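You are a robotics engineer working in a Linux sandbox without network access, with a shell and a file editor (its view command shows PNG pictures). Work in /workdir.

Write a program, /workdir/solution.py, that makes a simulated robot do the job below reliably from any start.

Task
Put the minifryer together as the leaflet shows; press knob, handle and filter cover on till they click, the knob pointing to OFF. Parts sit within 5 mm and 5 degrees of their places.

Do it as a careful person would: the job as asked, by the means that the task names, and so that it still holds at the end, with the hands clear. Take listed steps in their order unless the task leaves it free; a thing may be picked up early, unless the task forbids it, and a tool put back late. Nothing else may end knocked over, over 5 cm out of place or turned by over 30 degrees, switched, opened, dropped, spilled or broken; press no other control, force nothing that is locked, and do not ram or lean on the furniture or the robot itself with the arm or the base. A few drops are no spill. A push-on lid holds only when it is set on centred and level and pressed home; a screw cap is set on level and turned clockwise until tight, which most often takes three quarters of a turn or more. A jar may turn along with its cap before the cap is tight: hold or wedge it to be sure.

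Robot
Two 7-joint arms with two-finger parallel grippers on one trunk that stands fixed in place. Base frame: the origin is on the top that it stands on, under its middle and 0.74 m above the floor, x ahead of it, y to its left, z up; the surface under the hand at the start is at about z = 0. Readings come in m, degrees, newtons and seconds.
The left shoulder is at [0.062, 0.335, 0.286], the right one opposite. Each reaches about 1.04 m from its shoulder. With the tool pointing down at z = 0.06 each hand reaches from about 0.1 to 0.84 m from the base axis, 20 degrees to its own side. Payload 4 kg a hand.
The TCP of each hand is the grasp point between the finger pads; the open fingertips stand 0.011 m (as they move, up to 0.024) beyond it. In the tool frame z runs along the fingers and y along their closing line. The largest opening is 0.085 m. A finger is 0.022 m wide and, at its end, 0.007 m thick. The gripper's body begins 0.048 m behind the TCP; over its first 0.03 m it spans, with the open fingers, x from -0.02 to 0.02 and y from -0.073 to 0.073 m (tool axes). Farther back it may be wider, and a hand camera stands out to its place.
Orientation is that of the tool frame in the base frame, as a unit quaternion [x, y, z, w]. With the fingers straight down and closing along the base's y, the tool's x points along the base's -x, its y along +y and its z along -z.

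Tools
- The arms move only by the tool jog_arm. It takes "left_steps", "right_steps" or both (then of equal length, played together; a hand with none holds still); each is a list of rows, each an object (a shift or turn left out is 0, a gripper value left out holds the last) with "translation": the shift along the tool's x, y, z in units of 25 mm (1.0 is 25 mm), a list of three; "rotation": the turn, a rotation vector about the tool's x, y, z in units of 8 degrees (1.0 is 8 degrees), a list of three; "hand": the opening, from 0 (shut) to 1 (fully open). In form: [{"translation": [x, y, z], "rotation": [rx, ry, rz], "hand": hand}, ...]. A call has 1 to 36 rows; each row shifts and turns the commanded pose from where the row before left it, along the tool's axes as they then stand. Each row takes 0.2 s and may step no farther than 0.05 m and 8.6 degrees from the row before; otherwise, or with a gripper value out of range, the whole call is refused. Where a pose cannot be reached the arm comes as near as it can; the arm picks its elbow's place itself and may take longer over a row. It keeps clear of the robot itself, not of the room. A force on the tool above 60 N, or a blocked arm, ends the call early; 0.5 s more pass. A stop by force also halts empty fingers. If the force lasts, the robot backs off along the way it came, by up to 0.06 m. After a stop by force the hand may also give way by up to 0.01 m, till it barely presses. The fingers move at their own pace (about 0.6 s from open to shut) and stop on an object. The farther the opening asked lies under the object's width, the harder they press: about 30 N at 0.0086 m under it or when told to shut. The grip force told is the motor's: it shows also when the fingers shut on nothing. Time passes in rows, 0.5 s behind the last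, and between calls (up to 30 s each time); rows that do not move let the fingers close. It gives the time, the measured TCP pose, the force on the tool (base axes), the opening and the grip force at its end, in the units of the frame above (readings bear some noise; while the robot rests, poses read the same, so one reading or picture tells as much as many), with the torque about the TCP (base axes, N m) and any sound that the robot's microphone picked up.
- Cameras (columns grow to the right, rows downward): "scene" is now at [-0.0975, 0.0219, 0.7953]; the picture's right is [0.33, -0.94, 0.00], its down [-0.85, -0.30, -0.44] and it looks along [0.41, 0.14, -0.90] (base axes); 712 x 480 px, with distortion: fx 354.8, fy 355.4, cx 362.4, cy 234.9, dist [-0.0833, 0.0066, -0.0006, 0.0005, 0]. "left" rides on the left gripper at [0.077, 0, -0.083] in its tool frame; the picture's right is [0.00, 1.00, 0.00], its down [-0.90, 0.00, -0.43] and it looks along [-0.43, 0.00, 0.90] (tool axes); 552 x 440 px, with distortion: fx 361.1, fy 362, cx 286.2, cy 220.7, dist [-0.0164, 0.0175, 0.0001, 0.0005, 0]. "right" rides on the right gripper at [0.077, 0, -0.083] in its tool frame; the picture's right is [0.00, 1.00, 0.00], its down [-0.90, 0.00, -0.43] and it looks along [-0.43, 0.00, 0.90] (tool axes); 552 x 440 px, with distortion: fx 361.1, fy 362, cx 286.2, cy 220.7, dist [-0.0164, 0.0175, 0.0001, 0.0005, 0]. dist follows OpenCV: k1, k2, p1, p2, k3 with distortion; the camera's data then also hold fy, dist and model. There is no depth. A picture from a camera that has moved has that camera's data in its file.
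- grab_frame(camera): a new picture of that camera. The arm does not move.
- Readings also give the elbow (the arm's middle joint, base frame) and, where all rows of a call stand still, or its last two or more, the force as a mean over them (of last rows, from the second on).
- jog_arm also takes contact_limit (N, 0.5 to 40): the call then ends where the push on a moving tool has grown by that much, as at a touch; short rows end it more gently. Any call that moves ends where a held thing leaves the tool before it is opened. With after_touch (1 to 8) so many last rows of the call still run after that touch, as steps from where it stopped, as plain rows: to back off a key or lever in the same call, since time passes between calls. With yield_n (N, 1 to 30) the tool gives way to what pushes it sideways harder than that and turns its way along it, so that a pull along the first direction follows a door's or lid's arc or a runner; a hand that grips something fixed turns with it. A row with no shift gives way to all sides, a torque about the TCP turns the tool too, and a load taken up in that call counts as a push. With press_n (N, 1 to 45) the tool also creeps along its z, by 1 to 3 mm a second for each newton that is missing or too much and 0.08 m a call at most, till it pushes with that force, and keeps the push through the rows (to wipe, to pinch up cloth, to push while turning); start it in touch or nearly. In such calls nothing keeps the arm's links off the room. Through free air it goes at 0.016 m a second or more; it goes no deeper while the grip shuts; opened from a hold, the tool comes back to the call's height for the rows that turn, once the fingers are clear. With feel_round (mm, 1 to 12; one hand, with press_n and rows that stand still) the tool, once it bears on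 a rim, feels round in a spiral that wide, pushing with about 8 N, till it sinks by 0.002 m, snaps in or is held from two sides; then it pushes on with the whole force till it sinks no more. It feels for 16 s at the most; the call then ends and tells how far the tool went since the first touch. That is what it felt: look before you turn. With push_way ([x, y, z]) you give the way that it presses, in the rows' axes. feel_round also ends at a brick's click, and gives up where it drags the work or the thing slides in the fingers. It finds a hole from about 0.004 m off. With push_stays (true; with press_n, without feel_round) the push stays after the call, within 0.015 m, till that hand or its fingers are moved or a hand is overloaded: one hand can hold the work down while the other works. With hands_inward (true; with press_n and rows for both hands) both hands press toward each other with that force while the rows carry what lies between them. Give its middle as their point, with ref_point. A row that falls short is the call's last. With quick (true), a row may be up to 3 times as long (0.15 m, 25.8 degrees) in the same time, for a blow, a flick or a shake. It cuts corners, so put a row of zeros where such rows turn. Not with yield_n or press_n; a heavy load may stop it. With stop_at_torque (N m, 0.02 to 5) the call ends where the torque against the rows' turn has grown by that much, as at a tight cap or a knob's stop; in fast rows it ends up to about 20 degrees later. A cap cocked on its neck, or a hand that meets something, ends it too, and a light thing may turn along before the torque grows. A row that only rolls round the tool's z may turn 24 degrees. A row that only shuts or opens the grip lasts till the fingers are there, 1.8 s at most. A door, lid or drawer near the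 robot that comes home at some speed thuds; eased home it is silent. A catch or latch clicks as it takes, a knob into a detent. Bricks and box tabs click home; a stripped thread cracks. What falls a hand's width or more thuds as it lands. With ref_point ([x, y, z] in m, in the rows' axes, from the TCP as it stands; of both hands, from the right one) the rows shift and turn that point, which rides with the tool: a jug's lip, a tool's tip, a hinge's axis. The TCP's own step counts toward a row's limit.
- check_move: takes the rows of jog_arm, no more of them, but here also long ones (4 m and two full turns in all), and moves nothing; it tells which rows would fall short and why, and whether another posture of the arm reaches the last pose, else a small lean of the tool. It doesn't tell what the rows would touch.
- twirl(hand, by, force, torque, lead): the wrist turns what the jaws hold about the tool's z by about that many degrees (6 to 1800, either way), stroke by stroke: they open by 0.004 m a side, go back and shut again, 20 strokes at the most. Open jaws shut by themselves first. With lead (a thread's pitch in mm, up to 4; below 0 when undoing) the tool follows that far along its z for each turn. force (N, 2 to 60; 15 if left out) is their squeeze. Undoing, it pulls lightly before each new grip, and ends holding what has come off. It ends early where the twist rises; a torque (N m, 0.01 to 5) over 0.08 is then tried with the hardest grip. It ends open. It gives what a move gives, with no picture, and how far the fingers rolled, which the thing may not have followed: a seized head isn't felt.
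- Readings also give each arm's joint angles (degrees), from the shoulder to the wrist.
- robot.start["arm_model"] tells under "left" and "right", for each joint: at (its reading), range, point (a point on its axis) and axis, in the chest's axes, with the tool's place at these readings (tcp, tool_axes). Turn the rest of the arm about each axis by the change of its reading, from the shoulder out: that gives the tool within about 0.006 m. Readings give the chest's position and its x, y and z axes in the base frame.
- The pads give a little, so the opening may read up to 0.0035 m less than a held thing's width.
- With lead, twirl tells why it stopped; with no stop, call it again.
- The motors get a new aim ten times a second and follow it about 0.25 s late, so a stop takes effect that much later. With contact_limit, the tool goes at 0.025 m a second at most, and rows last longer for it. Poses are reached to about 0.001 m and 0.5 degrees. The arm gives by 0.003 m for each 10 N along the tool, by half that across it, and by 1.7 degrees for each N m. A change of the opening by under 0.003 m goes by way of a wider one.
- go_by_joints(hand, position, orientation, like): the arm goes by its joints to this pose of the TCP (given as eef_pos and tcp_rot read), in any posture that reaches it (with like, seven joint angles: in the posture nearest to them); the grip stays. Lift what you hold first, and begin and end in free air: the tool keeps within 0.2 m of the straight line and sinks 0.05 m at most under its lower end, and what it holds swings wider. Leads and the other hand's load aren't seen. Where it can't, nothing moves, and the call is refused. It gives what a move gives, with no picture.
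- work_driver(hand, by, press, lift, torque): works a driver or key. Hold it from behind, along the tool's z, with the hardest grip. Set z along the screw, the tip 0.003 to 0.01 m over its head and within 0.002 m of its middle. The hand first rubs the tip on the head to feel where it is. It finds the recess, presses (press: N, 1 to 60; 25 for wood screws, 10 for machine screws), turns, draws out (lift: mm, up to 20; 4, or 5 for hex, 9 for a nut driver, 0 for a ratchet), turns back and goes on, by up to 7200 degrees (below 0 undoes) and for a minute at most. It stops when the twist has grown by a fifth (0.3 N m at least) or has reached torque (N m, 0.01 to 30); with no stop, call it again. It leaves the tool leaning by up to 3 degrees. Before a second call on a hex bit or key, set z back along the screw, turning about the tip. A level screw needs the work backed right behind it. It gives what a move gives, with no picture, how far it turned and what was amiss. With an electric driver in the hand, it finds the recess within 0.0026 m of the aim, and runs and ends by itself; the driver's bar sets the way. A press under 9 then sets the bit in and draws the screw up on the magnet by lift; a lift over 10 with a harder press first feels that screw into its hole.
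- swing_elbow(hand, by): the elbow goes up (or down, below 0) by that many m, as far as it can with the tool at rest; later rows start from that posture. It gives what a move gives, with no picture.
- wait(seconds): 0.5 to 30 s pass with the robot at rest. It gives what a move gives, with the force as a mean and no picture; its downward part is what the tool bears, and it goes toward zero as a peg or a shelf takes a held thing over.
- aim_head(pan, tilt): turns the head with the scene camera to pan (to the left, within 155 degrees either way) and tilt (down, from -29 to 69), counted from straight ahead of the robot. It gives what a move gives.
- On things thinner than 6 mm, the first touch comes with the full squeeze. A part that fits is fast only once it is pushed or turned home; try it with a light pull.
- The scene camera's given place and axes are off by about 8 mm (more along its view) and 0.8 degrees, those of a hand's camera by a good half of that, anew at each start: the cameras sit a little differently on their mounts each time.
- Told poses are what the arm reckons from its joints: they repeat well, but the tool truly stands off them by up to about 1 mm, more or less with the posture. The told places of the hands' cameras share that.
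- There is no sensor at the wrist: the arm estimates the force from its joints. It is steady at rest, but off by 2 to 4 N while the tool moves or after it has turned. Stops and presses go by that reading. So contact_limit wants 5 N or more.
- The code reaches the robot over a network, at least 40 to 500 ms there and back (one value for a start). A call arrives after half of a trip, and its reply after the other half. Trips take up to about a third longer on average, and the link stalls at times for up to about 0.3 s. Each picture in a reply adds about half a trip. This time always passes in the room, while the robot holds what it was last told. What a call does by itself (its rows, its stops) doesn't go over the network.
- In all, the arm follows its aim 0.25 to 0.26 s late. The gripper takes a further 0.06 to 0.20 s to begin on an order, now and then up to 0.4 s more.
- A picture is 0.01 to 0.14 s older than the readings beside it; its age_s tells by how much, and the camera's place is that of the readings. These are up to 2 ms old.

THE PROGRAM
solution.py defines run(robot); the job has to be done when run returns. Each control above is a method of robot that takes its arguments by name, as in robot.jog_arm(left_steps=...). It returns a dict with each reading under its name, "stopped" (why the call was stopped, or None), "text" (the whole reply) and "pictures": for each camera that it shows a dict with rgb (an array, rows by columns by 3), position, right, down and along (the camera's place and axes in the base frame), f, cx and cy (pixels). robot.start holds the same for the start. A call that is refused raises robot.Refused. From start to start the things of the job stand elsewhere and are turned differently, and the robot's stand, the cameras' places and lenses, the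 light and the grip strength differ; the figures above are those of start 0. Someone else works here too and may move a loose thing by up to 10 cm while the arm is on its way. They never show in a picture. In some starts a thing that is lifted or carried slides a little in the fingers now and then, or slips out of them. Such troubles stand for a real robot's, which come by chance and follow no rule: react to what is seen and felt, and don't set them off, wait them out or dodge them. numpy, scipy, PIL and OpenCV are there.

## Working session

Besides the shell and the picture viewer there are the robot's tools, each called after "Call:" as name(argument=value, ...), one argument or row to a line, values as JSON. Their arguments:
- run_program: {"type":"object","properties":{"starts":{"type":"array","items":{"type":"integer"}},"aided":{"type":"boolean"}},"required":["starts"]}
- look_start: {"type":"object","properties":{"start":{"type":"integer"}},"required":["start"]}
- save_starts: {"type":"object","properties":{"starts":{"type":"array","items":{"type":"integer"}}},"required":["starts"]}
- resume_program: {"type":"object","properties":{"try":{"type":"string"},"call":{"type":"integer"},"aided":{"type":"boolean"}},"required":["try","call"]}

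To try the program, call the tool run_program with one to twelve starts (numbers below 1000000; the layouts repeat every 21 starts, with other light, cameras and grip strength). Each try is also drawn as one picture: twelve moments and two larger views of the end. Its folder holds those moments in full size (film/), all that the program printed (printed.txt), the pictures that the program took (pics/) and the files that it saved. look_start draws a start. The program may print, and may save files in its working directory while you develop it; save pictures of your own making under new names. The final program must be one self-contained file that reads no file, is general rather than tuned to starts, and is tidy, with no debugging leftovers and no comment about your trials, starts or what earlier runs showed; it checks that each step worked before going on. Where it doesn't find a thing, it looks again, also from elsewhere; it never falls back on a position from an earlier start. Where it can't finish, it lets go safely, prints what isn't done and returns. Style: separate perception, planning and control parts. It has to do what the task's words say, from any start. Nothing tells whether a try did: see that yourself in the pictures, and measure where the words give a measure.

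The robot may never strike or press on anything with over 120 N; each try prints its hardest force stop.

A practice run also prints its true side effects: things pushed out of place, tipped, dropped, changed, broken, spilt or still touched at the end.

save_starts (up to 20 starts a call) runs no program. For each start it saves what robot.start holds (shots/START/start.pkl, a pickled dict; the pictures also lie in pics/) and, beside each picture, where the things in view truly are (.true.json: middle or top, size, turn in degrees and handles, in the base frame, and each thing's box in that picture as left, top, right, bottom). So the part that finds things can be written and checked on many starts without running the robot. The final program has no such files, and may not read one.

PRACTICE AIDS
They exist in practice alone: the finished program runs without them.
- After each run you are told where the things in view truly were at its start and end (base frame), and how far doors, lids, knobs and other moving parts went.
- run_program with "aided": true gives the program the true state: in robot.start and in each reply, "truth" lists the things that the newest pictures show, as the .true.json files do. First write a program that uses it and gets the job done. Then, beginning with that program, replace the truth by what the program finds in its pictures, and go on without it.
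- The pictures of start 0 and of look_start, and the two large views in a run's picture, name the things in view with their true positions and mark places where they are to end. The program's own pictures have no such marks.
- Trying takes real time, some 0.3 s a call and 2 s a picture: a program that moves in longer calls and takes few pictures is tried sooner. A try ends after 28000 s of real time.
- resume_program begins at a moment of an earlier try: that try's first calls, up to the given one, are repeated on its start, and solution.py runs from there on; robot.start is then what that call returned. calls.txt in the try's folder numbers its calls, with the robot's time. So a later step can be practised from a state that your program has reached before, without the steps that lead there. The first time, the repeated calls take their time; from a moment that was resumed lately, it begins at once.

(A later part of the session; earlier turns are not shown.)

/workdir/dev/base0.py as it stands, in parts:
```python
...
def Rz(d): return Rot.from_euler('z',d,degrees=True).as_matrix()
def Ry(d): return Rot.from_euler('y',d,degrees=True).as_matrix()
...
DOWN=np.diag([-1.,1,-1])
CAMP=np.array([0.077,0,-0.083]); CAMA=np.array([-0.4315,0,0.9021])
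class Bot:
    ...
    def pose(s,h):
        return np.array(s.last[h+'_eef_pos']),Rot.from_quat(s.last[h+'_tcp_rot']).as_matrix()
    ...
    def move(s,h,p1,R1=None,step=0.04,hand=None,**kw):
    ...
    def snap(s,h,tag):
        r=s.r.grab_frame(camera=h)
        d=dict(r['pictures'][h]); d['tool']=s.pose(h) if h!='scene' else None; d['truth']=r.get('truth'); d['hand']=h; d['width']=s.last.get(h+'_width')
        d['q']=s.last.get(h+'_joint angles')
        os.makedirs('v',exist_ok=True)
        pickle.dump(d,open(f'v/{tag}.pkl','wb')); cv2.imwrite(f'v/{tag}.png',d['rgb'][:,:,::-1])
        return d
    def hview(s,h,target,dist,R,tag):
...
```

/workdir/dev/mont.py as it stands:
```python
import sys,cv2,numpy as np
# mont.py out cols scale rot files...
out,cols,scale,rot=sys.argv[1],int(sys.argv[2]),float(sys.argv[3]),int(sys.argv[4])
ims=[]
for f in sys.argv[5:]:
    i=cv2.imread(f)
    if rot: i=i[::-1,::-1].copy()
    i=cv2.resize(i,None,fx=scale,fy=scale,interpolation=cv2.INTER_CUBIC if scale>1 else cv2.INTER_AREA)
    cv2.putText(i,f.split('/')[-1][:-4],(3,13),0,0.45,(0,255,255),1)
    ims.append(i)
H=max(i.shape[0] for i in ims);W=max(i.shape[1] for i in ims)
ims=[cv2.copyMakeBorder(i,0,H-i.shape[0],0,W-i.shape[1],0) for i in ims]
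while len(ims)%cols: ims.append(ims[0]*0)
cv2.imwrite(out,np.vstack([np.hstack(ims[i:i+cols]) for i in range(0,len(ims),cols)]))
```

View /tmp/a.png

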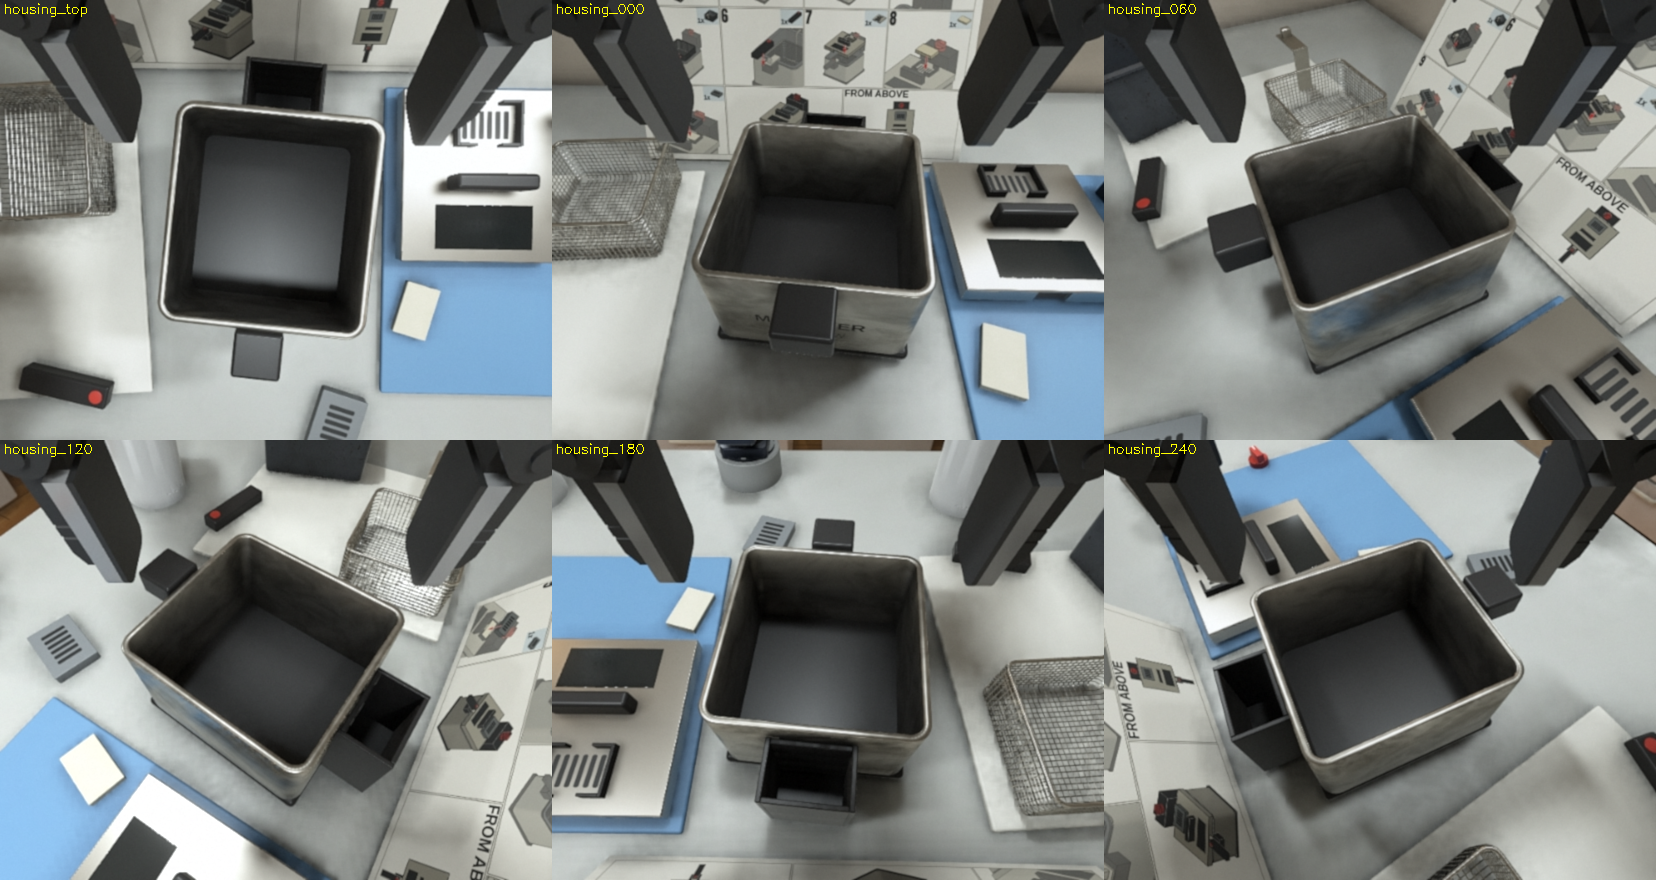

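View /tmp/b.png

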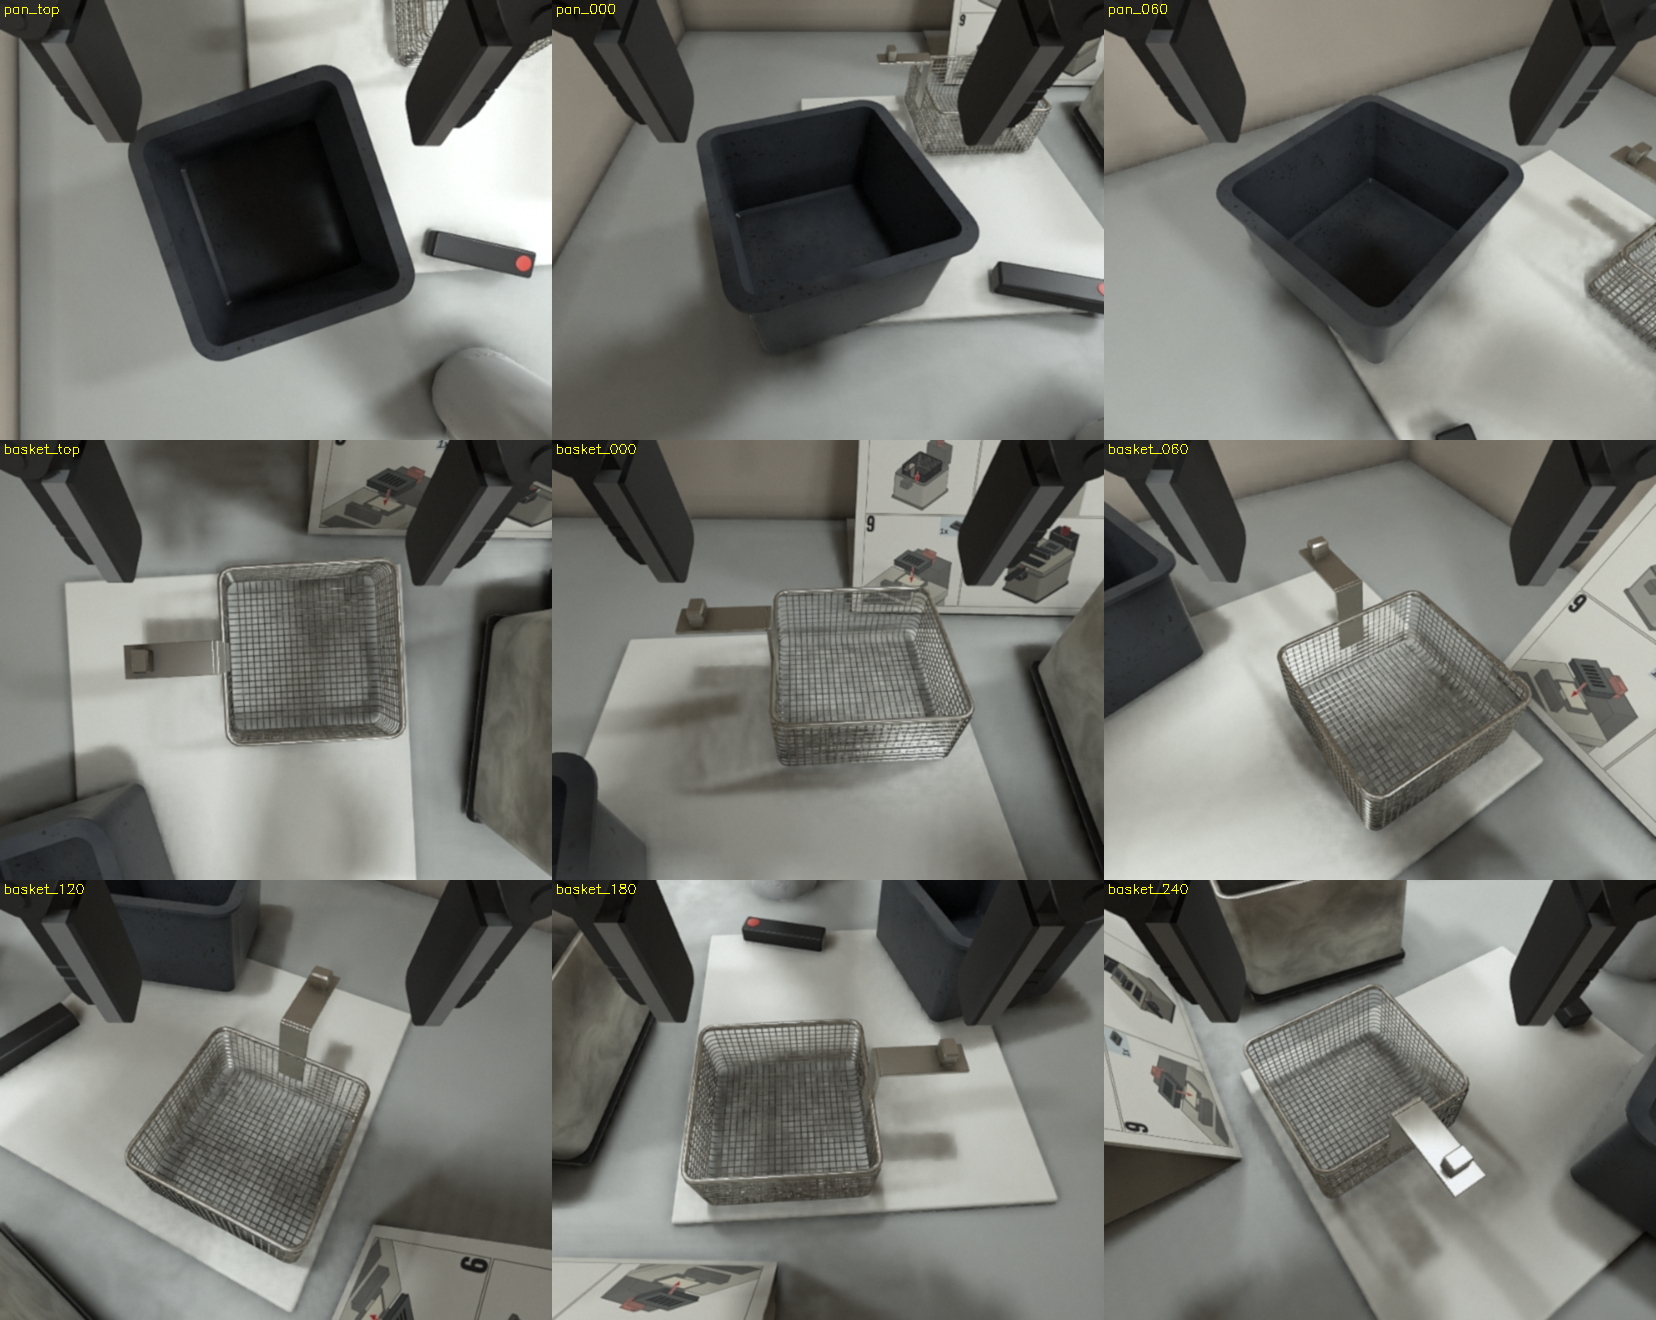

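View /tmp/c.png

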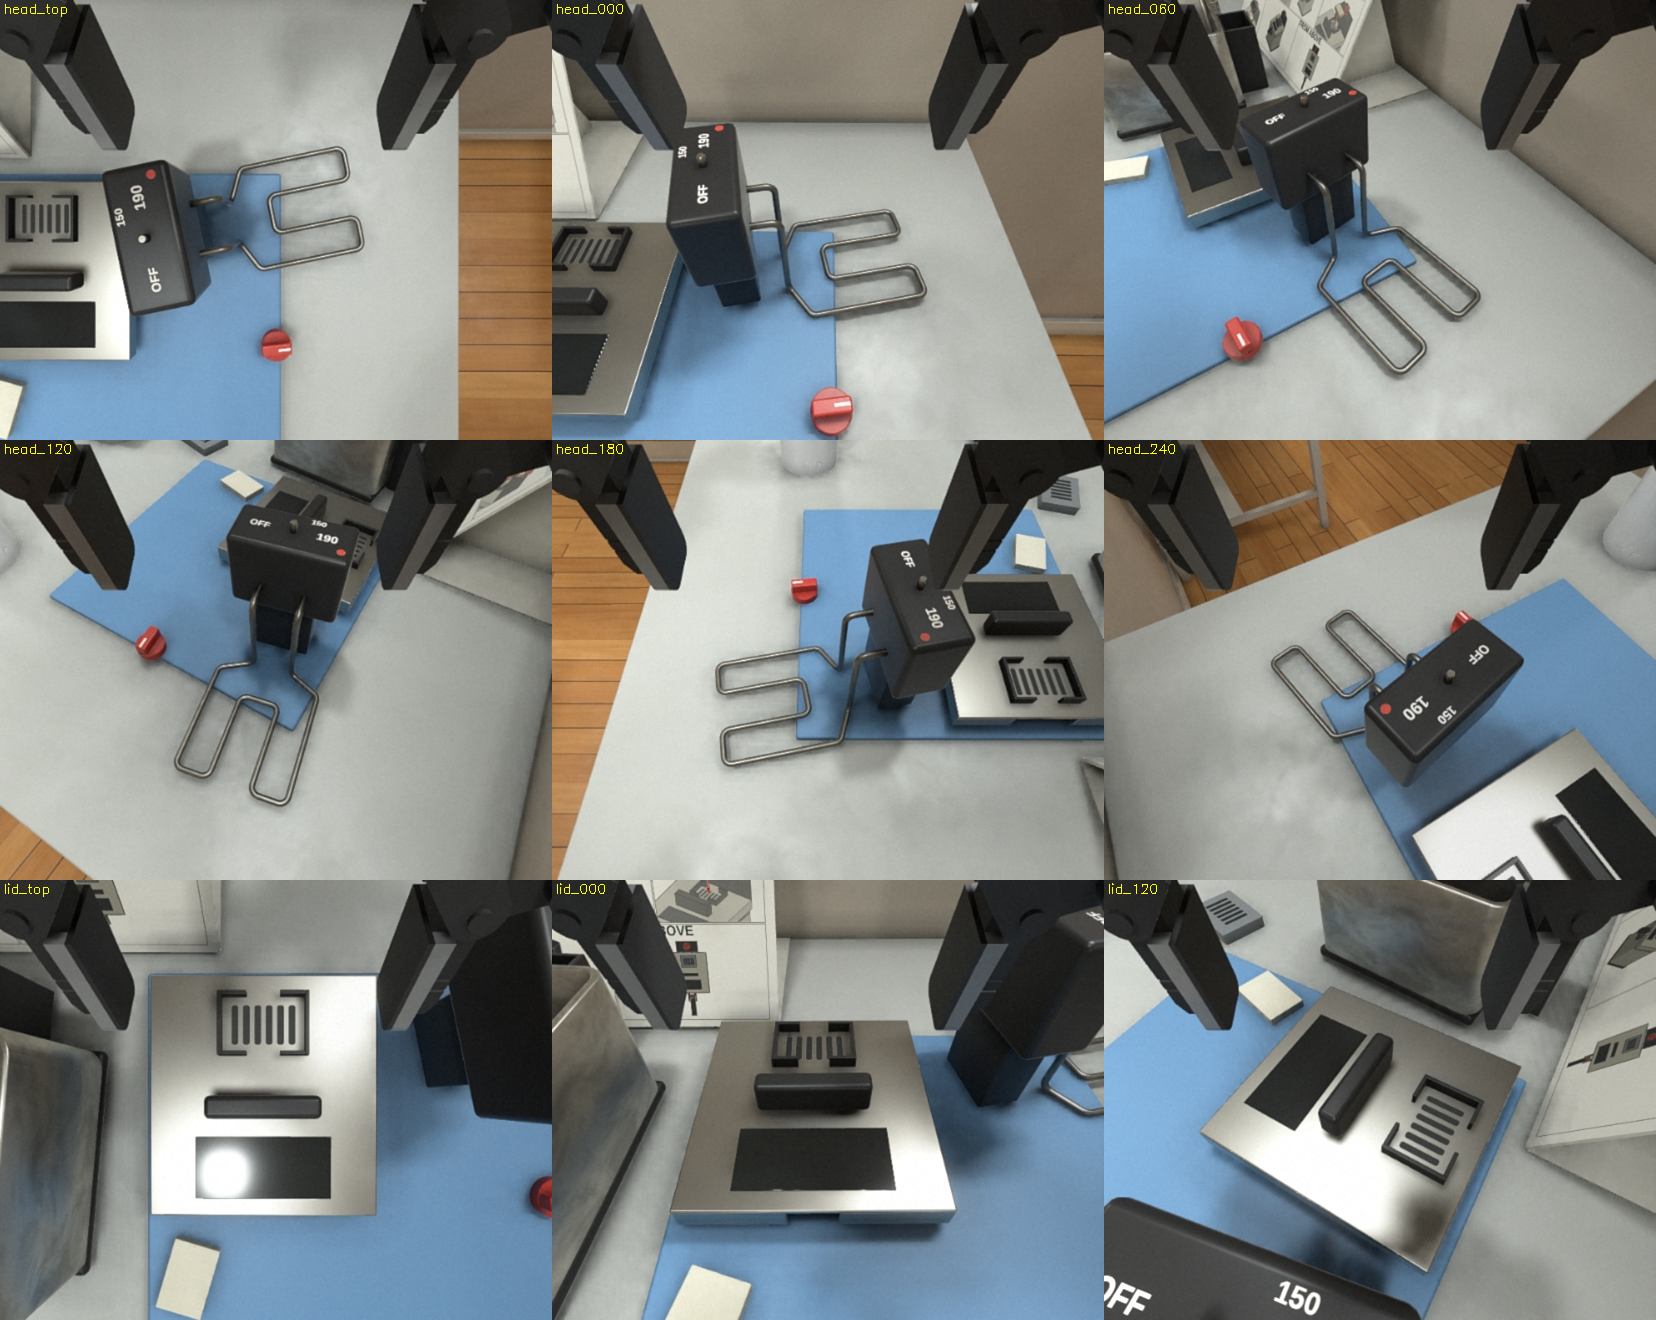

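```bash
cd /workdir; cat > dev/ba.py <<'E'
import numpy as np, cv2, pickle, glob, sys
from scipy.spatial.transform import Rotation as Rot
from scipy.optimize import least_squares
def load(pat):
    out={}
    for f in sorted(glob.glob(pat)):
        d=pickle.load(open(f,'rb')); d['name']=f.split('/')[-1][:-4]
        d['K']=np.array([[d['f'],0,d['cx']],[0,d['fy'],d['cy']],[0,0,1]])
        R=np.array([d['right'],d['down'],d['along']]).T; u,_,v=np.linalg.svd(R); d['R']=u@v
        out[d['name']]=d
    return out
def calib(views,intr=False,verbose=True):
    sift=cv2.SIFT_create(contrastThreshold=0.015,enable_precise_upscale=True)
    for d in views:
        if 'kp' in d: continue
        g=cv2.cvtColor(d['rgb'],cv2.COLOR_RGB2GRAY)
        k,de=sift.detectAndCompute(g,None); d['kp']=np.array([x.pt for x in k]); d['de']=de; d['sz']=np.array([x.size for x in k])
        d['n']=np.c_[cv2.undistortPoints(d['kp'][:,None],d['K'],d['dist'])[:,0],np.ones(len(k))]
    I=[];J=[];A=[];B=[]
    bf=cv2.BFMatcher()
    for i,a in enumerate(views):
        for j,b in enumerate(views[:i]):
            for m in bf.knnMatch(a['de'],b['de'],k=2):
                if m[0].distance<0.75*m[1].distance and a['sz'][m[0].queryIdx]<12 and b['sz'][m[0].trainIdx]<12 and np.linalg.norm(a['kp'][m[0].queryIdx]-b['kp'][m[0].trainIdx])>3:
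                    I.append(i);J.append(j);A.append(a['n'][m[0].queryIdx]);B.append(b['n'][m[0].trainIdx])
    I,J,A,B=map(np.array,(I,J,A,B))
    Rs=np.array([d['R'] for d in views]);Ps=np.array([d['position'] for d in views])
    def res(x,full=False):
        R=Rs@Rot.from_rotvec(x[3:6]).as_matrix(); P=Ps+Rs@x[:3]
        s=np.array([1+x[6],1+x[6],1]); o=np.array([x[7],x[8],0])
        a=np.einsum('nij,nj->ni',R[I],A*s+o);b=np.einsum('nij,nj->ni',R[J],B*s+o)
        n=np.cross(a,b);nn=np.linalg.norm(n,axis=1);t=P[J]-P[I]
        da=np.einsum('ni,ni->n',np.cross(t,b),n)/nn**2;db=np.einsum('ni,ni->n',np.cross(t,a),n)/nn**2
        e=np.einsum('ni,ni->n',t,n)/nn/np.hypot(da,db)*360
        return (e,da,db) if full else e
    x=np.zeros(9); e,da,db=res(x,True); ok=(abs(e)<25)&(da>0.1)&(db>0.1)&(da<1.2)&(db<1.2)
    I,J,A,B=I[ok],J[ok],A[ok],B[ok]
    pr=np.array([.01]*3+[.02]*3+[.01 if intr else 1e-6]*3)
    for sc in (5,2,0.7,0.3):
        r=least_squares(lambda x:np.r_[res(x),0.3*x/pr],x,loss='cauchy',f_scale=sc,x_scale=pr);x=r.x
    e=res(x); sd=np.sqrt(np.diag(np.linalg.pinv(r.jac.T@r.jac,rcond=1e-15)))*0.3
    if verbose: print(len(e),'inl',(abs(e)<1).sum(),'med',np.median(abs(e)).round(2),'t',(x[:3]*1e3).round(2),'r',np.degrees(x[3:6]).round(3),'k',(x[6:]*360).round(2),'sd',(sd[:3]*1e3).round(2),np.degrees(sd[3:6]).round(3),(sd[6:]*360).round(2))
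    return x
if __name__=='__main__':
    V=load(sys.argv[1]+'/v/*.pkl'); out={}
    for h in ('left','right'):
        vs=[d for d in V.values() if d['hand']==h]
        if not vs: continue
        for d in vs[:3]:
            p,R=d['tool']; print(R.T@(d['position']-p),np.degrees(Rot.from_matrix(R.T@d['R']).as_rotvec()))
        out[h]=calib(vs); calib(vs,True); calib(vs[:len(vs)//2]); calib(vs[len(vs)//2:])
    pickle.dump(out,open(sys.argv[1]+'/cal.pkl','wb'))
E
python3 dev/ba.py runs/004_start7; python3 - <<'E'
import pickle,numpy as np
from scipy.spatial.transform import Rotation as Rot
np.set_printoptions(suppress=True,linewidth=200)
for s in range(12):
    d=pickle.load(open(f'/workdir/shots/{s}/start.pkl','rb'))
    for h in ('left','right'):
        c=d['pictures'][h];R=Rot.from_quat(d[h+'_tcp_rot']).as_matrix()
        print(s,h,(R.T@(c['position']-d[h+'_eef_pos'])).round(4),(R.T@c['along']).round(4),c['f'],c['fy'],c['cx'],c['cy'],c['dist'],d[h+'_eef_pos'],d[h+'_joint angles'],d['arm_model'][h]['point'][0])
    print('   ',d['pictures']['scene']['position'],d['pictures']['scene']['f'],d['head pan, tilt'],d['chest position'])
E
```

```text
[ 7.68340563e-02 -9.52836890e-05 -8.26942484e-02] [-20.07442708 -19.92811652  88.39963942]
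[ 0.07746153 -0.00013922 -0.08264739] [-20.02095069 -19.95546426  88.36758585]
[ 0.0771262  -0.00010597 -0.08265554] [-20.05289437 -19.98670523  88.31029578]
2022 inl 1314 med 0.37 t [ 1.23 -0.6   3.68] r [ 0.472  0.537 -0.709] k [-0.  0.  0.] sd [0.08 0.11 0.14] [0.013 0.012 0.013] [0. 0. 0.]
2022 inl 1320 med 0.38 t [ 1.15 -0.91  2.49] r [ 0.528  0.538 -0.712] k [-0.97  0.06  0.92] sd [0.09 0.13 0.31] [0.044 0.023 0.014] [0.37 0.18 0.34]
950 inl 640 med 0.35 t [ 1.24 -0.68  3.22] r [ 0.469  0.542 -0.686] k [-0.  0.  0.] sd [0.13 0.15 0.35] [0.02  0.02  0.023] [0. 0. 0.]
334 inl 172 med 0.88 t [1.29 0.21 2.67] r [ 0.577  0.509 -0.723] k [-0.  0.  0.] sd [0.16 0.34 0.64] [0.048 0.029 0.035] [0. 0. 0.]
[ 0.07643339  0.0007     -0.08374411] [-19.94836837 -19.96911738  88.34978013]
[ 0.07641365  0.0002818  -0.08338695] [-20.07123527 -19.99996026  88.43995582]
[ 7.64570790e-02 -5.37106823e-05 -8.32281935e-02] [-20.04995129 -20.01997818  88.39542271]
1262 inl 387 med 5.01 t [-4.34 -1.6  -6.52] r [ 0.112  0.391 -0.098] k [-0.  0.  0.] sd [0.1  0.17 0.21] [0.036 0.019 0.028] [0. 0. 0.]
1262 inl 393 med 4.9 t [-4.57 -2.06 -6.83] r [ 0.317  0.345 -0.125] k [-0.43  0.62  1.93] sd [0.11 0.19 0.62] [0.105 0.044 0.027] [0.65 0.37 0.73]
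212 inl 30 med 8.02 t [-3.97  1.17 35.14] r [ 1.064  0.609 -3.829] k [-0.  0.  0.] sd [0.15 0.34 0.87] [0.129 0.044 0.061] [0. 0. 0.]
549 inl 233 med 2.07 t [-4.31 -1.06 -6.41] r [ 0.226  0.388 -0.096] k [-0.  0.  0.] sd [0.14 0.3  0.37] [0.066 0.026 0.038] [0. 0. 0.]
0 left [ 0.0766 -0.     -0.0828] [-0.4312  0.001   0.9023] 361.1 362.0 286.2 220.7 [-0.0164  0.0175  0.0001  0.0005  0.    ] [0.4549, 0.0667, 0.3803] [21.7, 23.9, -20.3, 64.2, 8.1, 93.2, 140.0] [0.06, 0.33, -0.1283]
0 right [ 0.0775 -0.0001 -0.0835] [-0.432   0.0015  0.9019] 361.1 362.0 286.2 220.7 [-0.0164  0.0175  0.0001  0.0005  0.    ] [0.4617, -0.2871, 0.3246] [-41.9, 32.7, -80.5, 86.6, 32.2, 87.7, 141.7] [0.06, -0.33, -0.1283]
    [-0.0975  0.0219  0.7953] 354.8 [19.3, 64.2] [0.0001, 0.0001, 0.286]
1 left [ 0.0768 -0.0001 -0.0828] [-0.4295 -0.0002  0.9031] 361.1 362.0 286.2 220.7 [-0.0164  0.0175  0.0001  0.0005  0.    ] [0.456, -0.0566, 0.378] [45.8, 35.5, 4.1, 43.6, -2.5, 101.0, 137.1] [0.06, 0.33, -0.1283]
1 right [ 0.0767  0.0007 -0.0833] [-0.43   -0.0011  0.9028] 361.1 362.0 286.2 220.7 [-0.0164  0.0175  0.0001  0.0005  0.    ] [0.3814, -0.5767, 0.3674] [-22.9, 12.5, 19.3, 81.6, -4.1, 86.6, -137.9] [0.06, -0.33, -0.1283]
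    [-0.0921 -0.012   0.7977] 400.0 [-10.0, 62.2] [0.0001, 0.0001, 0.2856]
2 left [ 0.0769  0.0001 -0.0822] [-0.4313 -0.0015  0.9021] 361.1 362.0 286.2 220.7 [-0.0164  0.0175  0.0001  0.0005  0.    ] [0.4403, 0.1326, 0.3388] [6.1, 18.8, -30.1, 80.7, 9.3, 83.1, 143.9] [0.06, 0.33, -0.1283]
2 right [ 0.0766  0.0006 -0.0835] [-0.4312 -0.0018  0.9023] 361.1 362.0 286.2 220.7 [-0.0164  0.0175  0.0001  0.0005  0.    ] [0.4991, -0.215, 0.291] [-21.9, 33.0, -62.1, 82.4, 29.1, 81.7, 139.7] [0.06, -0.33, -0.1283]
    [-0.0991  0.0197  0.7935] 408.2 [17.9, 65.7] [0.0, 0.0001, 0.2858]
3 left [ 0.077   0.0005 -0.0829] [-0.4296 -0.001   0.9031] 361.1 362.0 286.2 220.7 [-0.0164  0.0175  0.0001  0.0005  0.    ] [0.4185, 0.191, 0.2959] [-10.2, 15.5, -40.2, 94.6, 10.4, 73.7, 148.1] [0.06, 0.33, -0.1283]
3 right [ 0.077  -0.0005 -0.0833] [-0.4309 -0.0007  0.9024] 361.1 362.0 286.2 220.7 [-0.0164  0.0175  0.0001  0.0005  0.    ] [0.4314, -0.1598, 0.3354] [-6.3, 18.1, -42.6, 84.7, 12.2, 82.0, 143.4] [0.06, -0.33, -0.1283]
    [-0.0882  0.0209  0.8032] 417.3 [16.3, 57.7] [-0.0, -0.0, 0.2858]
4 left [ 0.0769 -0.0001 -0.0827] [-0.4308 -0.0003  0.9024] 361.1 362.0 286.2 220.7 [-0.0164  0.0175  0.0001  0.0005  0.    ] [0.3642, 0.0938, 0.3443] [24.1, 11.0, -16.7, 87.8, 3.2, 81.7, 138.9] [0.06, 0.33, -0.1283]
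4 right [ 0.0763 -0.0005 -0.0836] [-0.4304  0.0002  0.9027] 361.1 362.0 286.2 220.7 [-0.0164  0.0175  0.0001  0.0005  0.    ] [0.4018, -0.3659, 0.3237] [109.9, -37.2, 75.5, 99.7, 35.8, 90.8, 142.7] [0.06, -0.33, -0.1283]
    [-0.1027  0.0165  0.7902] 374.2 [16.1, 68.8] [-0.0, 0.0, 0.2858]
5 left [ 0.0768 -0.0001 -0.0823] [-0.4298  0.0007  0.9029] 361.1 362.0 286.2 220.7 [-0.0164  0.0175  0.0001  0.0005  0.    ] [0.453, 0.078, 0.3677] [21.1, 22.5, -18.5, 68.4, 6.9, 90.1, 142.0] [0.06, 0.33, -0.1283]
5 right [ 0.0765 -0.0004 -0.0833] [-0.4309  0.0001  0.9023] 361.1 362.0 286.2 220.7 [-0.0164  0.0175  0.0001  0.0005  0.    ] [0.4893, -0.2362, 0.3122] [-27.2, 31.6, -66.4, 82.1, 28.8, 84.7, 141.5] [0.06, -0.33, -0.1283]
    [-0.0899  0.0174  0.8007] 346.7 [13.9, 59.7] [0.0002, 0.0001, 0.2857]
6 left [ 0.0768 -0.0001 -0.0827] [-0.4295  0.0006  0.903 ] 361.1 362.0 286.2 220.7 [-0.0164  0.0175  0.0001  0.0005  0.    ] [0.4158, 0.1982, 0.2949] [-5.2, 13.3, -31.6, 95.8, 7.3, 72.8, 151.9] [0.06, 0.33, -0.1283]
6 right [ 0.0771  0.0006 -0.0833] [-0.4302 -0.0009  0.9027] 361.1 362.0 286.2 220.7 [-0.0164  0.0175  0.0001  0.0005  0.    ] [0.4221, -0.1822, 0.3374] [-14.7, 16.7, -49.1, 87.3, 12.5, 81.7, 144.9] [0.06, -0.33, -0.1283]
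    [-0.0925  0.0284  0.8017] 420.4 [22.9, 58.9] [0.0002, 0.0001, 0.2857]
7 left [ 0.0767 -0.0002 -0.0825] [-0.4308 -0.0004  0.9024] 361.1 362.0 286.2 220.7 [-0.0164  0.0175  0.0001  0.0005  0.    ] [0.4388, 0.1377, 0.3418] [0.5, 19.5, -37.9, 80.7, 11.9, 83.8, 141.9] [0.06, 0.33, -0.1283]
7 right [ 0.0768  0.0002 -0.0834] [-0.4312  0.0009  0.9023] 361.1 362.0 286.2 220.7 [-0.0164  0.0175  0.0001  0.0005  0.    ] [0.3972, -0.2317, 0.3743] [-41.9, 17.6, -77.4, 87.3, 17.2, 88.6, 144.7] [0.06, -0.33, -0.1283]
    [-0.0884  0.0182  0.8023] 415.7 [14.3, 58.4] [0.0, -0.0, 0.2858]
8 left [ 0.0769  0.0002 -0.0823] [-0.4304  0.0002  0.9026] 361.1 362.0 286.2 220.7 [-0.0164  0.0175  0.0001  0.0005  0.    ] [0.3525, 0.13, 0.3687] [11.0, 7.0, -26.6, 88.5, 3.2, 85.3, 142.3] [0.06, 0.33, -0.1283]
8 right [ 0.076  -0.0006 -0.0836] [-0.4293  0.0006  0.9032] 361.1 362.0 286.2 220.7 [-0.0164  0.0175  0.0001  0.0005  0.    ] [0.3942, -0.2369, 0.3779] [-45.5, 22.6, -87.5, 87.3, 22.6, 91.4, 138.9] [0.06, -0.33, -0.1283]
    [-0.0892  0.0218  0.8026] 395.2 [17.1, 58.2] [0.0001, -0.0001, 0.2861]
9 left [ 0.0772  0.0006 -0.0826] [-0.4296 -0.0002  0.903 ] 361.1 362.0 286.2 220.7 [-0.0164  0.0175  0.0001  0.0005  0.    ] [0.416, 0.1963, 0.3546] [-31.4, 26.9, -80.6, 85.9, 26.5, 89.5, 131.6] [0.06, 0.33, -0.1283]
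9 right [ 0.077   0.0001 -0.0834] [-0.4288 -0.0004  0.9034] 361.1 362.0 286.2 220.7 [-0.0164  0.0175  0.0001  0.0005  0.    ] [0.4251, -0.1759, 0.3554] [-11.9, 16.5, -46.9, 83.5, 12.0, 85.0, 145.1] [0.06, -0.33, -0.1283]
    [-0.0969  0.0246  0.7966] 369.7 [21.3, 63.1] [-0.0, 0.0001, 0.2857]
10 left [ 0.0769  0.0001 -0.0824] [-0.4302  0.0025  0.9027] 361.1 362.0 286.2 220.7 [-0.0164  0.0175  0.0001  0.0005  0.    ] [0.5415, -0.0422, 0.2992] [34.3, 45.0, -9.7, 41.1, 6.8, 94.3, 139.3] [0.06, 0.33, -0.1283]
10 right [ 0.0766 -0.0006 -0.0836] [-0.4303  0.0019  0.9027] 361.1 362.0 286.2 220.7 [-0.0164  0.0175  0.0001  0.0005  0.    ] [0.4178, -0.5536, 0.3691] [-1.2, 17.0, 43.9, 78.8, -11.7, 88.8, -135.9] [0.06, -0.33, -0.1283]
    [-0.0915 -0.0244  0.8011] 408.2 [-19.6, 59.4] [-0.0, 0.0001, 0.2856]
11 left [ 0.0769  0.0002 -0.0825] [-0.4295 -0.0006  0.9031] 361.1 362.0 286.2 220.7 [-0.0164  0.0175  0.0001  0.0005  0.    ] [0.5434, -0.0099, 0.2999] [28.0, 42.4, -18.5, 47.3, 12.4, 91.8, 138.6] [0.06, 0.33, -0.1283]
11 right [ 0.0765 -0.0003 -0.0836] [-0.4303 -0.0006  0.9027] 361.1 362.0 286.2 220.7 [-0.0164  0.0175  0.0001  0.0005  0.    ] [0.3485, -0.5212, 0.3497] [-15.5, 4.4, 20.4, 94.2, -1.7, 81.6, -143.9] [0.06, -0.33, -0.1283]
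    [-0.0965 -0.034   0.8003] 359.6 [-28.1, 60.0] [0.0, -0.0, 0.2857]
```

```bash
cd /workdir; cat >> dev/base0.py <<'E'
    def grip(s,h,v):
        s.last=s.r.jog_arm(**{h+'_steps':[{'hand':v},{},{}]})
        print('grip',v,s.last[h+'_width'],s.last[h+'_finger_force'],s.last[h+'_wrist_force'],s.last[h+'_torque'])
    def gj(s,h,p,R,like=None):
        try:
            kw={'like':like} if like else {}
            s.last=s.r.go_by_joints(hand=h,position=list(map(float,p)),orientation=list(Rot.from_matrix(R).as_quat()),**kw); return True
        except s.r.Refused as e:
            print('refused',e)
E
sed -i "s/^        print(h,'move'.*/        if np.linalg.norm(p-p1)>0.003: print(h,'move',p1.round(4),'err',(1000*(p-p1)).round(1))/" dev/base0.py
cat dev/base0.py > solution.py; cat >> solution.py <<'E'
def run(robot):
    b=Bot(robot)
    T={t['name']:t for t in robot.start['truth']}
    def tour(h,name,tag,dist,azs,pitch=10):
        c=np.array(T[name]['centre'])
        b.hview(h,c,dist,Ry(25.5)@DOWN,f'{tag}_top')
        for az in azs:
            b.hview(h,c,dist,Rz(az)@Ry(-pitch)@DOWN,f'{tag}_{az%360:03d}')
        b.move(h,np.r_[b.pose(h)[0][:2],0.35])
    tour('left','basket handle','handle',0.16,(180,230,120),0)
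    tour('left','filter cover','cover',0.16,(180,240,300,120),0)
    tour('right','heat knob','knob',0.14,(0,60,-60))
    S=np.array([0.38,-0.1,0.38])
    RL=Rz(-90)@Ry(-64.5)@DOWN
    def lcam(d,dz=0): 
        p=S+[0,0,dz]-RL@CAMA*d-RL@CAMP
        return p
    b.gj('left',lcam(0.3,0.07),RL)
    b.gj('right',S,Rz(90)@DOWN)
    for w in (1,0.85,0.6,0.43,0.15,0):
        b.grip('right',w); b.snap('left',f'grip_{int(w*100):03d}'); b.snap('right',f'own_{int(w*100):03d}')
    b.move('right',S,DOWN); b.grip('right',0); b.snap('left','gripside_000'); b.grip('right',1); b.snap('left','gripside_100')
    def show(name,tag,off,z,w,d,dz=0):
        t=T[name]; yaw=t['yaw']; c=np.array(t['centre'])+Rz(yaw)@np.array(off); c[2]=z
        yaw=(yaw+45)%180-45
        R=Rz(yaw)@DOWN
        b.move('left',lcam(0.42,0.05))
        b.gj('right',[c[0],c[1],0.35],R); b.grip('right',w)
        b.move('right',c+[0,0,0.05],R); b.move('right',c,R,step=0.01); b.grip('right',0); b.snap('right',f'in_{tag}_0')
        b.move('right',c+[0,0,0.05],R,step=0.01); b.last=robot.wait(seconds=1); print(tag,b.last['right_wrist_force'],b.last['right_torque'])
        b.snap('right',f'in_{tag}_1')
        b.move('right',[c[0],c[1],0.38],R,step=0.025)
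        b.move('right',S,DOWN,step=0.025); b.move('left',lcam(d,dz)); b.last=robot.wait(seconds=0.5); b.snap('left',f'held_{tag}_a')
        b.move('right',S,Rz(90)@DOWN); b.last=robot.wait(seconds=0.5); b.snap('left',f'held_{tag}_b')
        if tag!='head':
            b.move('right',S,Rz(90)@Ry(-40)@DOWN); b.last=robot.wait(seconds=0.5); b.snap('left',f'held_{tag}_c')
            b.move('right',S,Rz(90)@Ry(-85)@DOWN); b.last=robot.wait(seconds=0.5); b.snap('left',f'held_{tag}_d')
        b.move('left',lcam(0.42,0.05))
        b.move('right',S,Rz(90)@DOWN)
        b.move('right',[c[0],c[1],0.38],R,step=0.025); b.move('right',c+[0,0,0.03],R); b.move('right',c,R,step=0.005,contact_limit=8); b.grip('right',w)
        b.move('right',[c[0],c[1],0.35],R)
    show('heat knob','knob',[0,0,0],0.040,0.5,0.17,-0.01)
    show('filter cover','cover',[0,0,0],0.021,0.9,0.18,-0.01)
    show('minifryer lid','lid',[0,-0.015,0],0.062,0.5,0.3,-0.02)
    show('control head','head',[0,0.075,0],0.150,0.9,0.36,-0.05)
E
```

```text
(no output)
```

Call:
run_program(
  starts=[7],
  aided=true,
)

```text
start 7: the program ran to its end; ended at 405 s after 208 calls; force stops 0; side effects: none; picture: runs/005_start7/film.png
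truly, at the start (base frame, m): minifryer housing middle [0.392, 0.118, 0.062], turned -95.0 degrees; oil pan middle [0.239, 0.54, 0.058], turned 109.0 degrees; control head middle [0.489, -0.317, 0.085], turned 12.0 degrees; small fry basket middle [0.447, 0.386, 0.06], turned -176.0 degrees; minifryer lid middle [0.435, -0.101, 0.034], turned -90.0 degrees; grease filter middle [0.29, -0.041, 0.013], turned 164.0 degrees; heat knob middle [0.355, -0.331, 0.019], turned 97.0 degrees; basket handle middle [0.202, 0.34, 0.017], turned 168.0 degrees; filter cover middle [0.159, 0.043, 0.007], turned 163.0 degrees; minifryer leaflet middle [0.65, 0.145, 0.133], turned -90.0 degrees; blue prep board middle [0.365, -0.171, 0.004], turned -90.0 degrees; white prep board middle [0.35, 0.41, 0.004], turned -86.0 degrees
truly, at the end (base frame, m): minifryer housing middle [0.392, 0.118, 0.062], turned -95.0 degrees; oil pan middle [0.239, 0.54, 0.058], turned 109.0 degrees; control head middle [0.49, -0.316, 0.085], turned 12.0 degrees; small fry basket middle [0.447, 0.386, 0.06], turned -176.0 degrees; minifryer lid middle [0.428, -0.101, 0.034], turned -90.0 degrees; grease filter middle [0.29, -0.041, 0.013], turned 164.0 degrees; heat knob middle [0.355, -0.33, 0.019], turned 97.0 degrees; basket handle middle [0.202, 0.34, 0.017], turned 168.0 degrees; filter cover middle [0.159, 0.043, 0.007], turned 163.0 degrees; blue prep board middle [0.365, -0.171, 0.004], turned -90.0 degrees
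left move [0.194  0.34   0.0783] err [ 0.1  0.5 94.4]
left move [0.1969 0.3339 0.0783] err [ 0.7 -0.4 90.6]
left move [0.198  0.3469 0.0783] err [-0.4 -0.5 94.8]
grip 1 0.0853 0.1 [2.2, 2.2, 0.7] [-0.21, 0.42, -0.09]
grip 0.85 0.072 0.0 [2.1, 2.2, 0.6] [-0.25, 0.45, -0.11]
grip 0.6 0.0512 0.1 [2.1, 2.0, 0.9] [-0.23, 0.45, -0.11]
grip 0.43 0.0359 0.0 [2.1, 2.2, 1.0] [-0.26, 0.46, -0.13]
grip 0.15 0.0132 0.1 [2.0, 2.0, 0.8] [-0.25, 0.48, -0.14]
grip 0 0.0 17.6 [2.2, 2.2, 0.4] [-0.31, 0.5, -0.14]
grip 0 0.0 17.9 [-0.5, -0.2, 0.5] [-0.2, -0.03, -0.07]
grip 1 0.0853 0.0 [0.0, 0.2, 0.4] [-0.23, 0.03, -0.04]
grip 0.5 0.0433 0.1 [0.4, 2.3, 1.5] [-0.35, 0.29, -0.07]
grip 0 0.012 22.3 [0.3, 2.7, 6.3] [-0.17, 0.4, -0.11]
knob [0.5, 2.7, 1.2] [-0.36, 0.24, -0.1]
STOP stopped in row 6 (right hand): the force on the tool changed by as much as was asked; the commanded pose now lies on the row's line, as far along as the tool got
grip 0.5 0.0433 0.1 [-0.8, 0.3, -0.3] [-0.26, -0.12, -0.01]
grip 0.9 0.0773 0.0 [-0.3, -2.8, 0.0] [0.17, -0.42, 0.02]
grip 0 0.0525 22.8 [-0.5, -1.3, -1.8] [0.04, -0.28, 0.03]
cover [-1.0, -1.0, -1.8] [-0.15, -0.26, -0.08]
grip 0.9 0.0769 0.1 [0.4, -1.4, 0.3] [0.29, 0.04, -0.04]
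grip 0.5 0.0428 0.1 [-1.1, 1.0, 0.4] [0.05, 0.08, -0.13]
grip 0 0.016 22.6 [1.8, 2.3, 3.9] [-0.27, 0.37, -0.02]
lid [0.4, 0.9, -0.4] [0.1, 0.32, -0.09]
grip 0.5 0.0424 0.1 [-0.1, -0.7, 0.4] [0.41, -0.11, -0.01]
grip 0.9 0.0764 0.1 [-0.6, -1.5, -2.3] [0.05, -0.26, -0.07]
grip 0 0.046 22.8 [-0.8, 2.0, -0.4] [-0.02, -0.18, -0.08]
head [-0.8, -0.8, -6.4] [0.1, -0.37, 0.03]
grip 0.9 0.0769 0.1 [-0.5, 0.2, 0.2] [-0.05, -0.26, 0.01]
```

```bash
cd /workdir; V=runs/005_start7/v; python3 dev/mont.py /tmp/a.png 3 0.9 1 $V/grip_{100,060,015}.png $V/gripside_100.png $V/own_{043,000}.png $V/{handle_180,cover_top,knob_000}.png;  python3 dev/mont.py /tmp/b.png 3 0.9 1 $V/held_{knob,cover,lid}_{a,b,d}.png $V/held_head_{a,b}.png $V/in_head_1.png; python3 dev/mont.py /tmp/c.png 3 0.9 1 $V/in_{knob,cover,lid}_1.png
```

```text
(no output)
```

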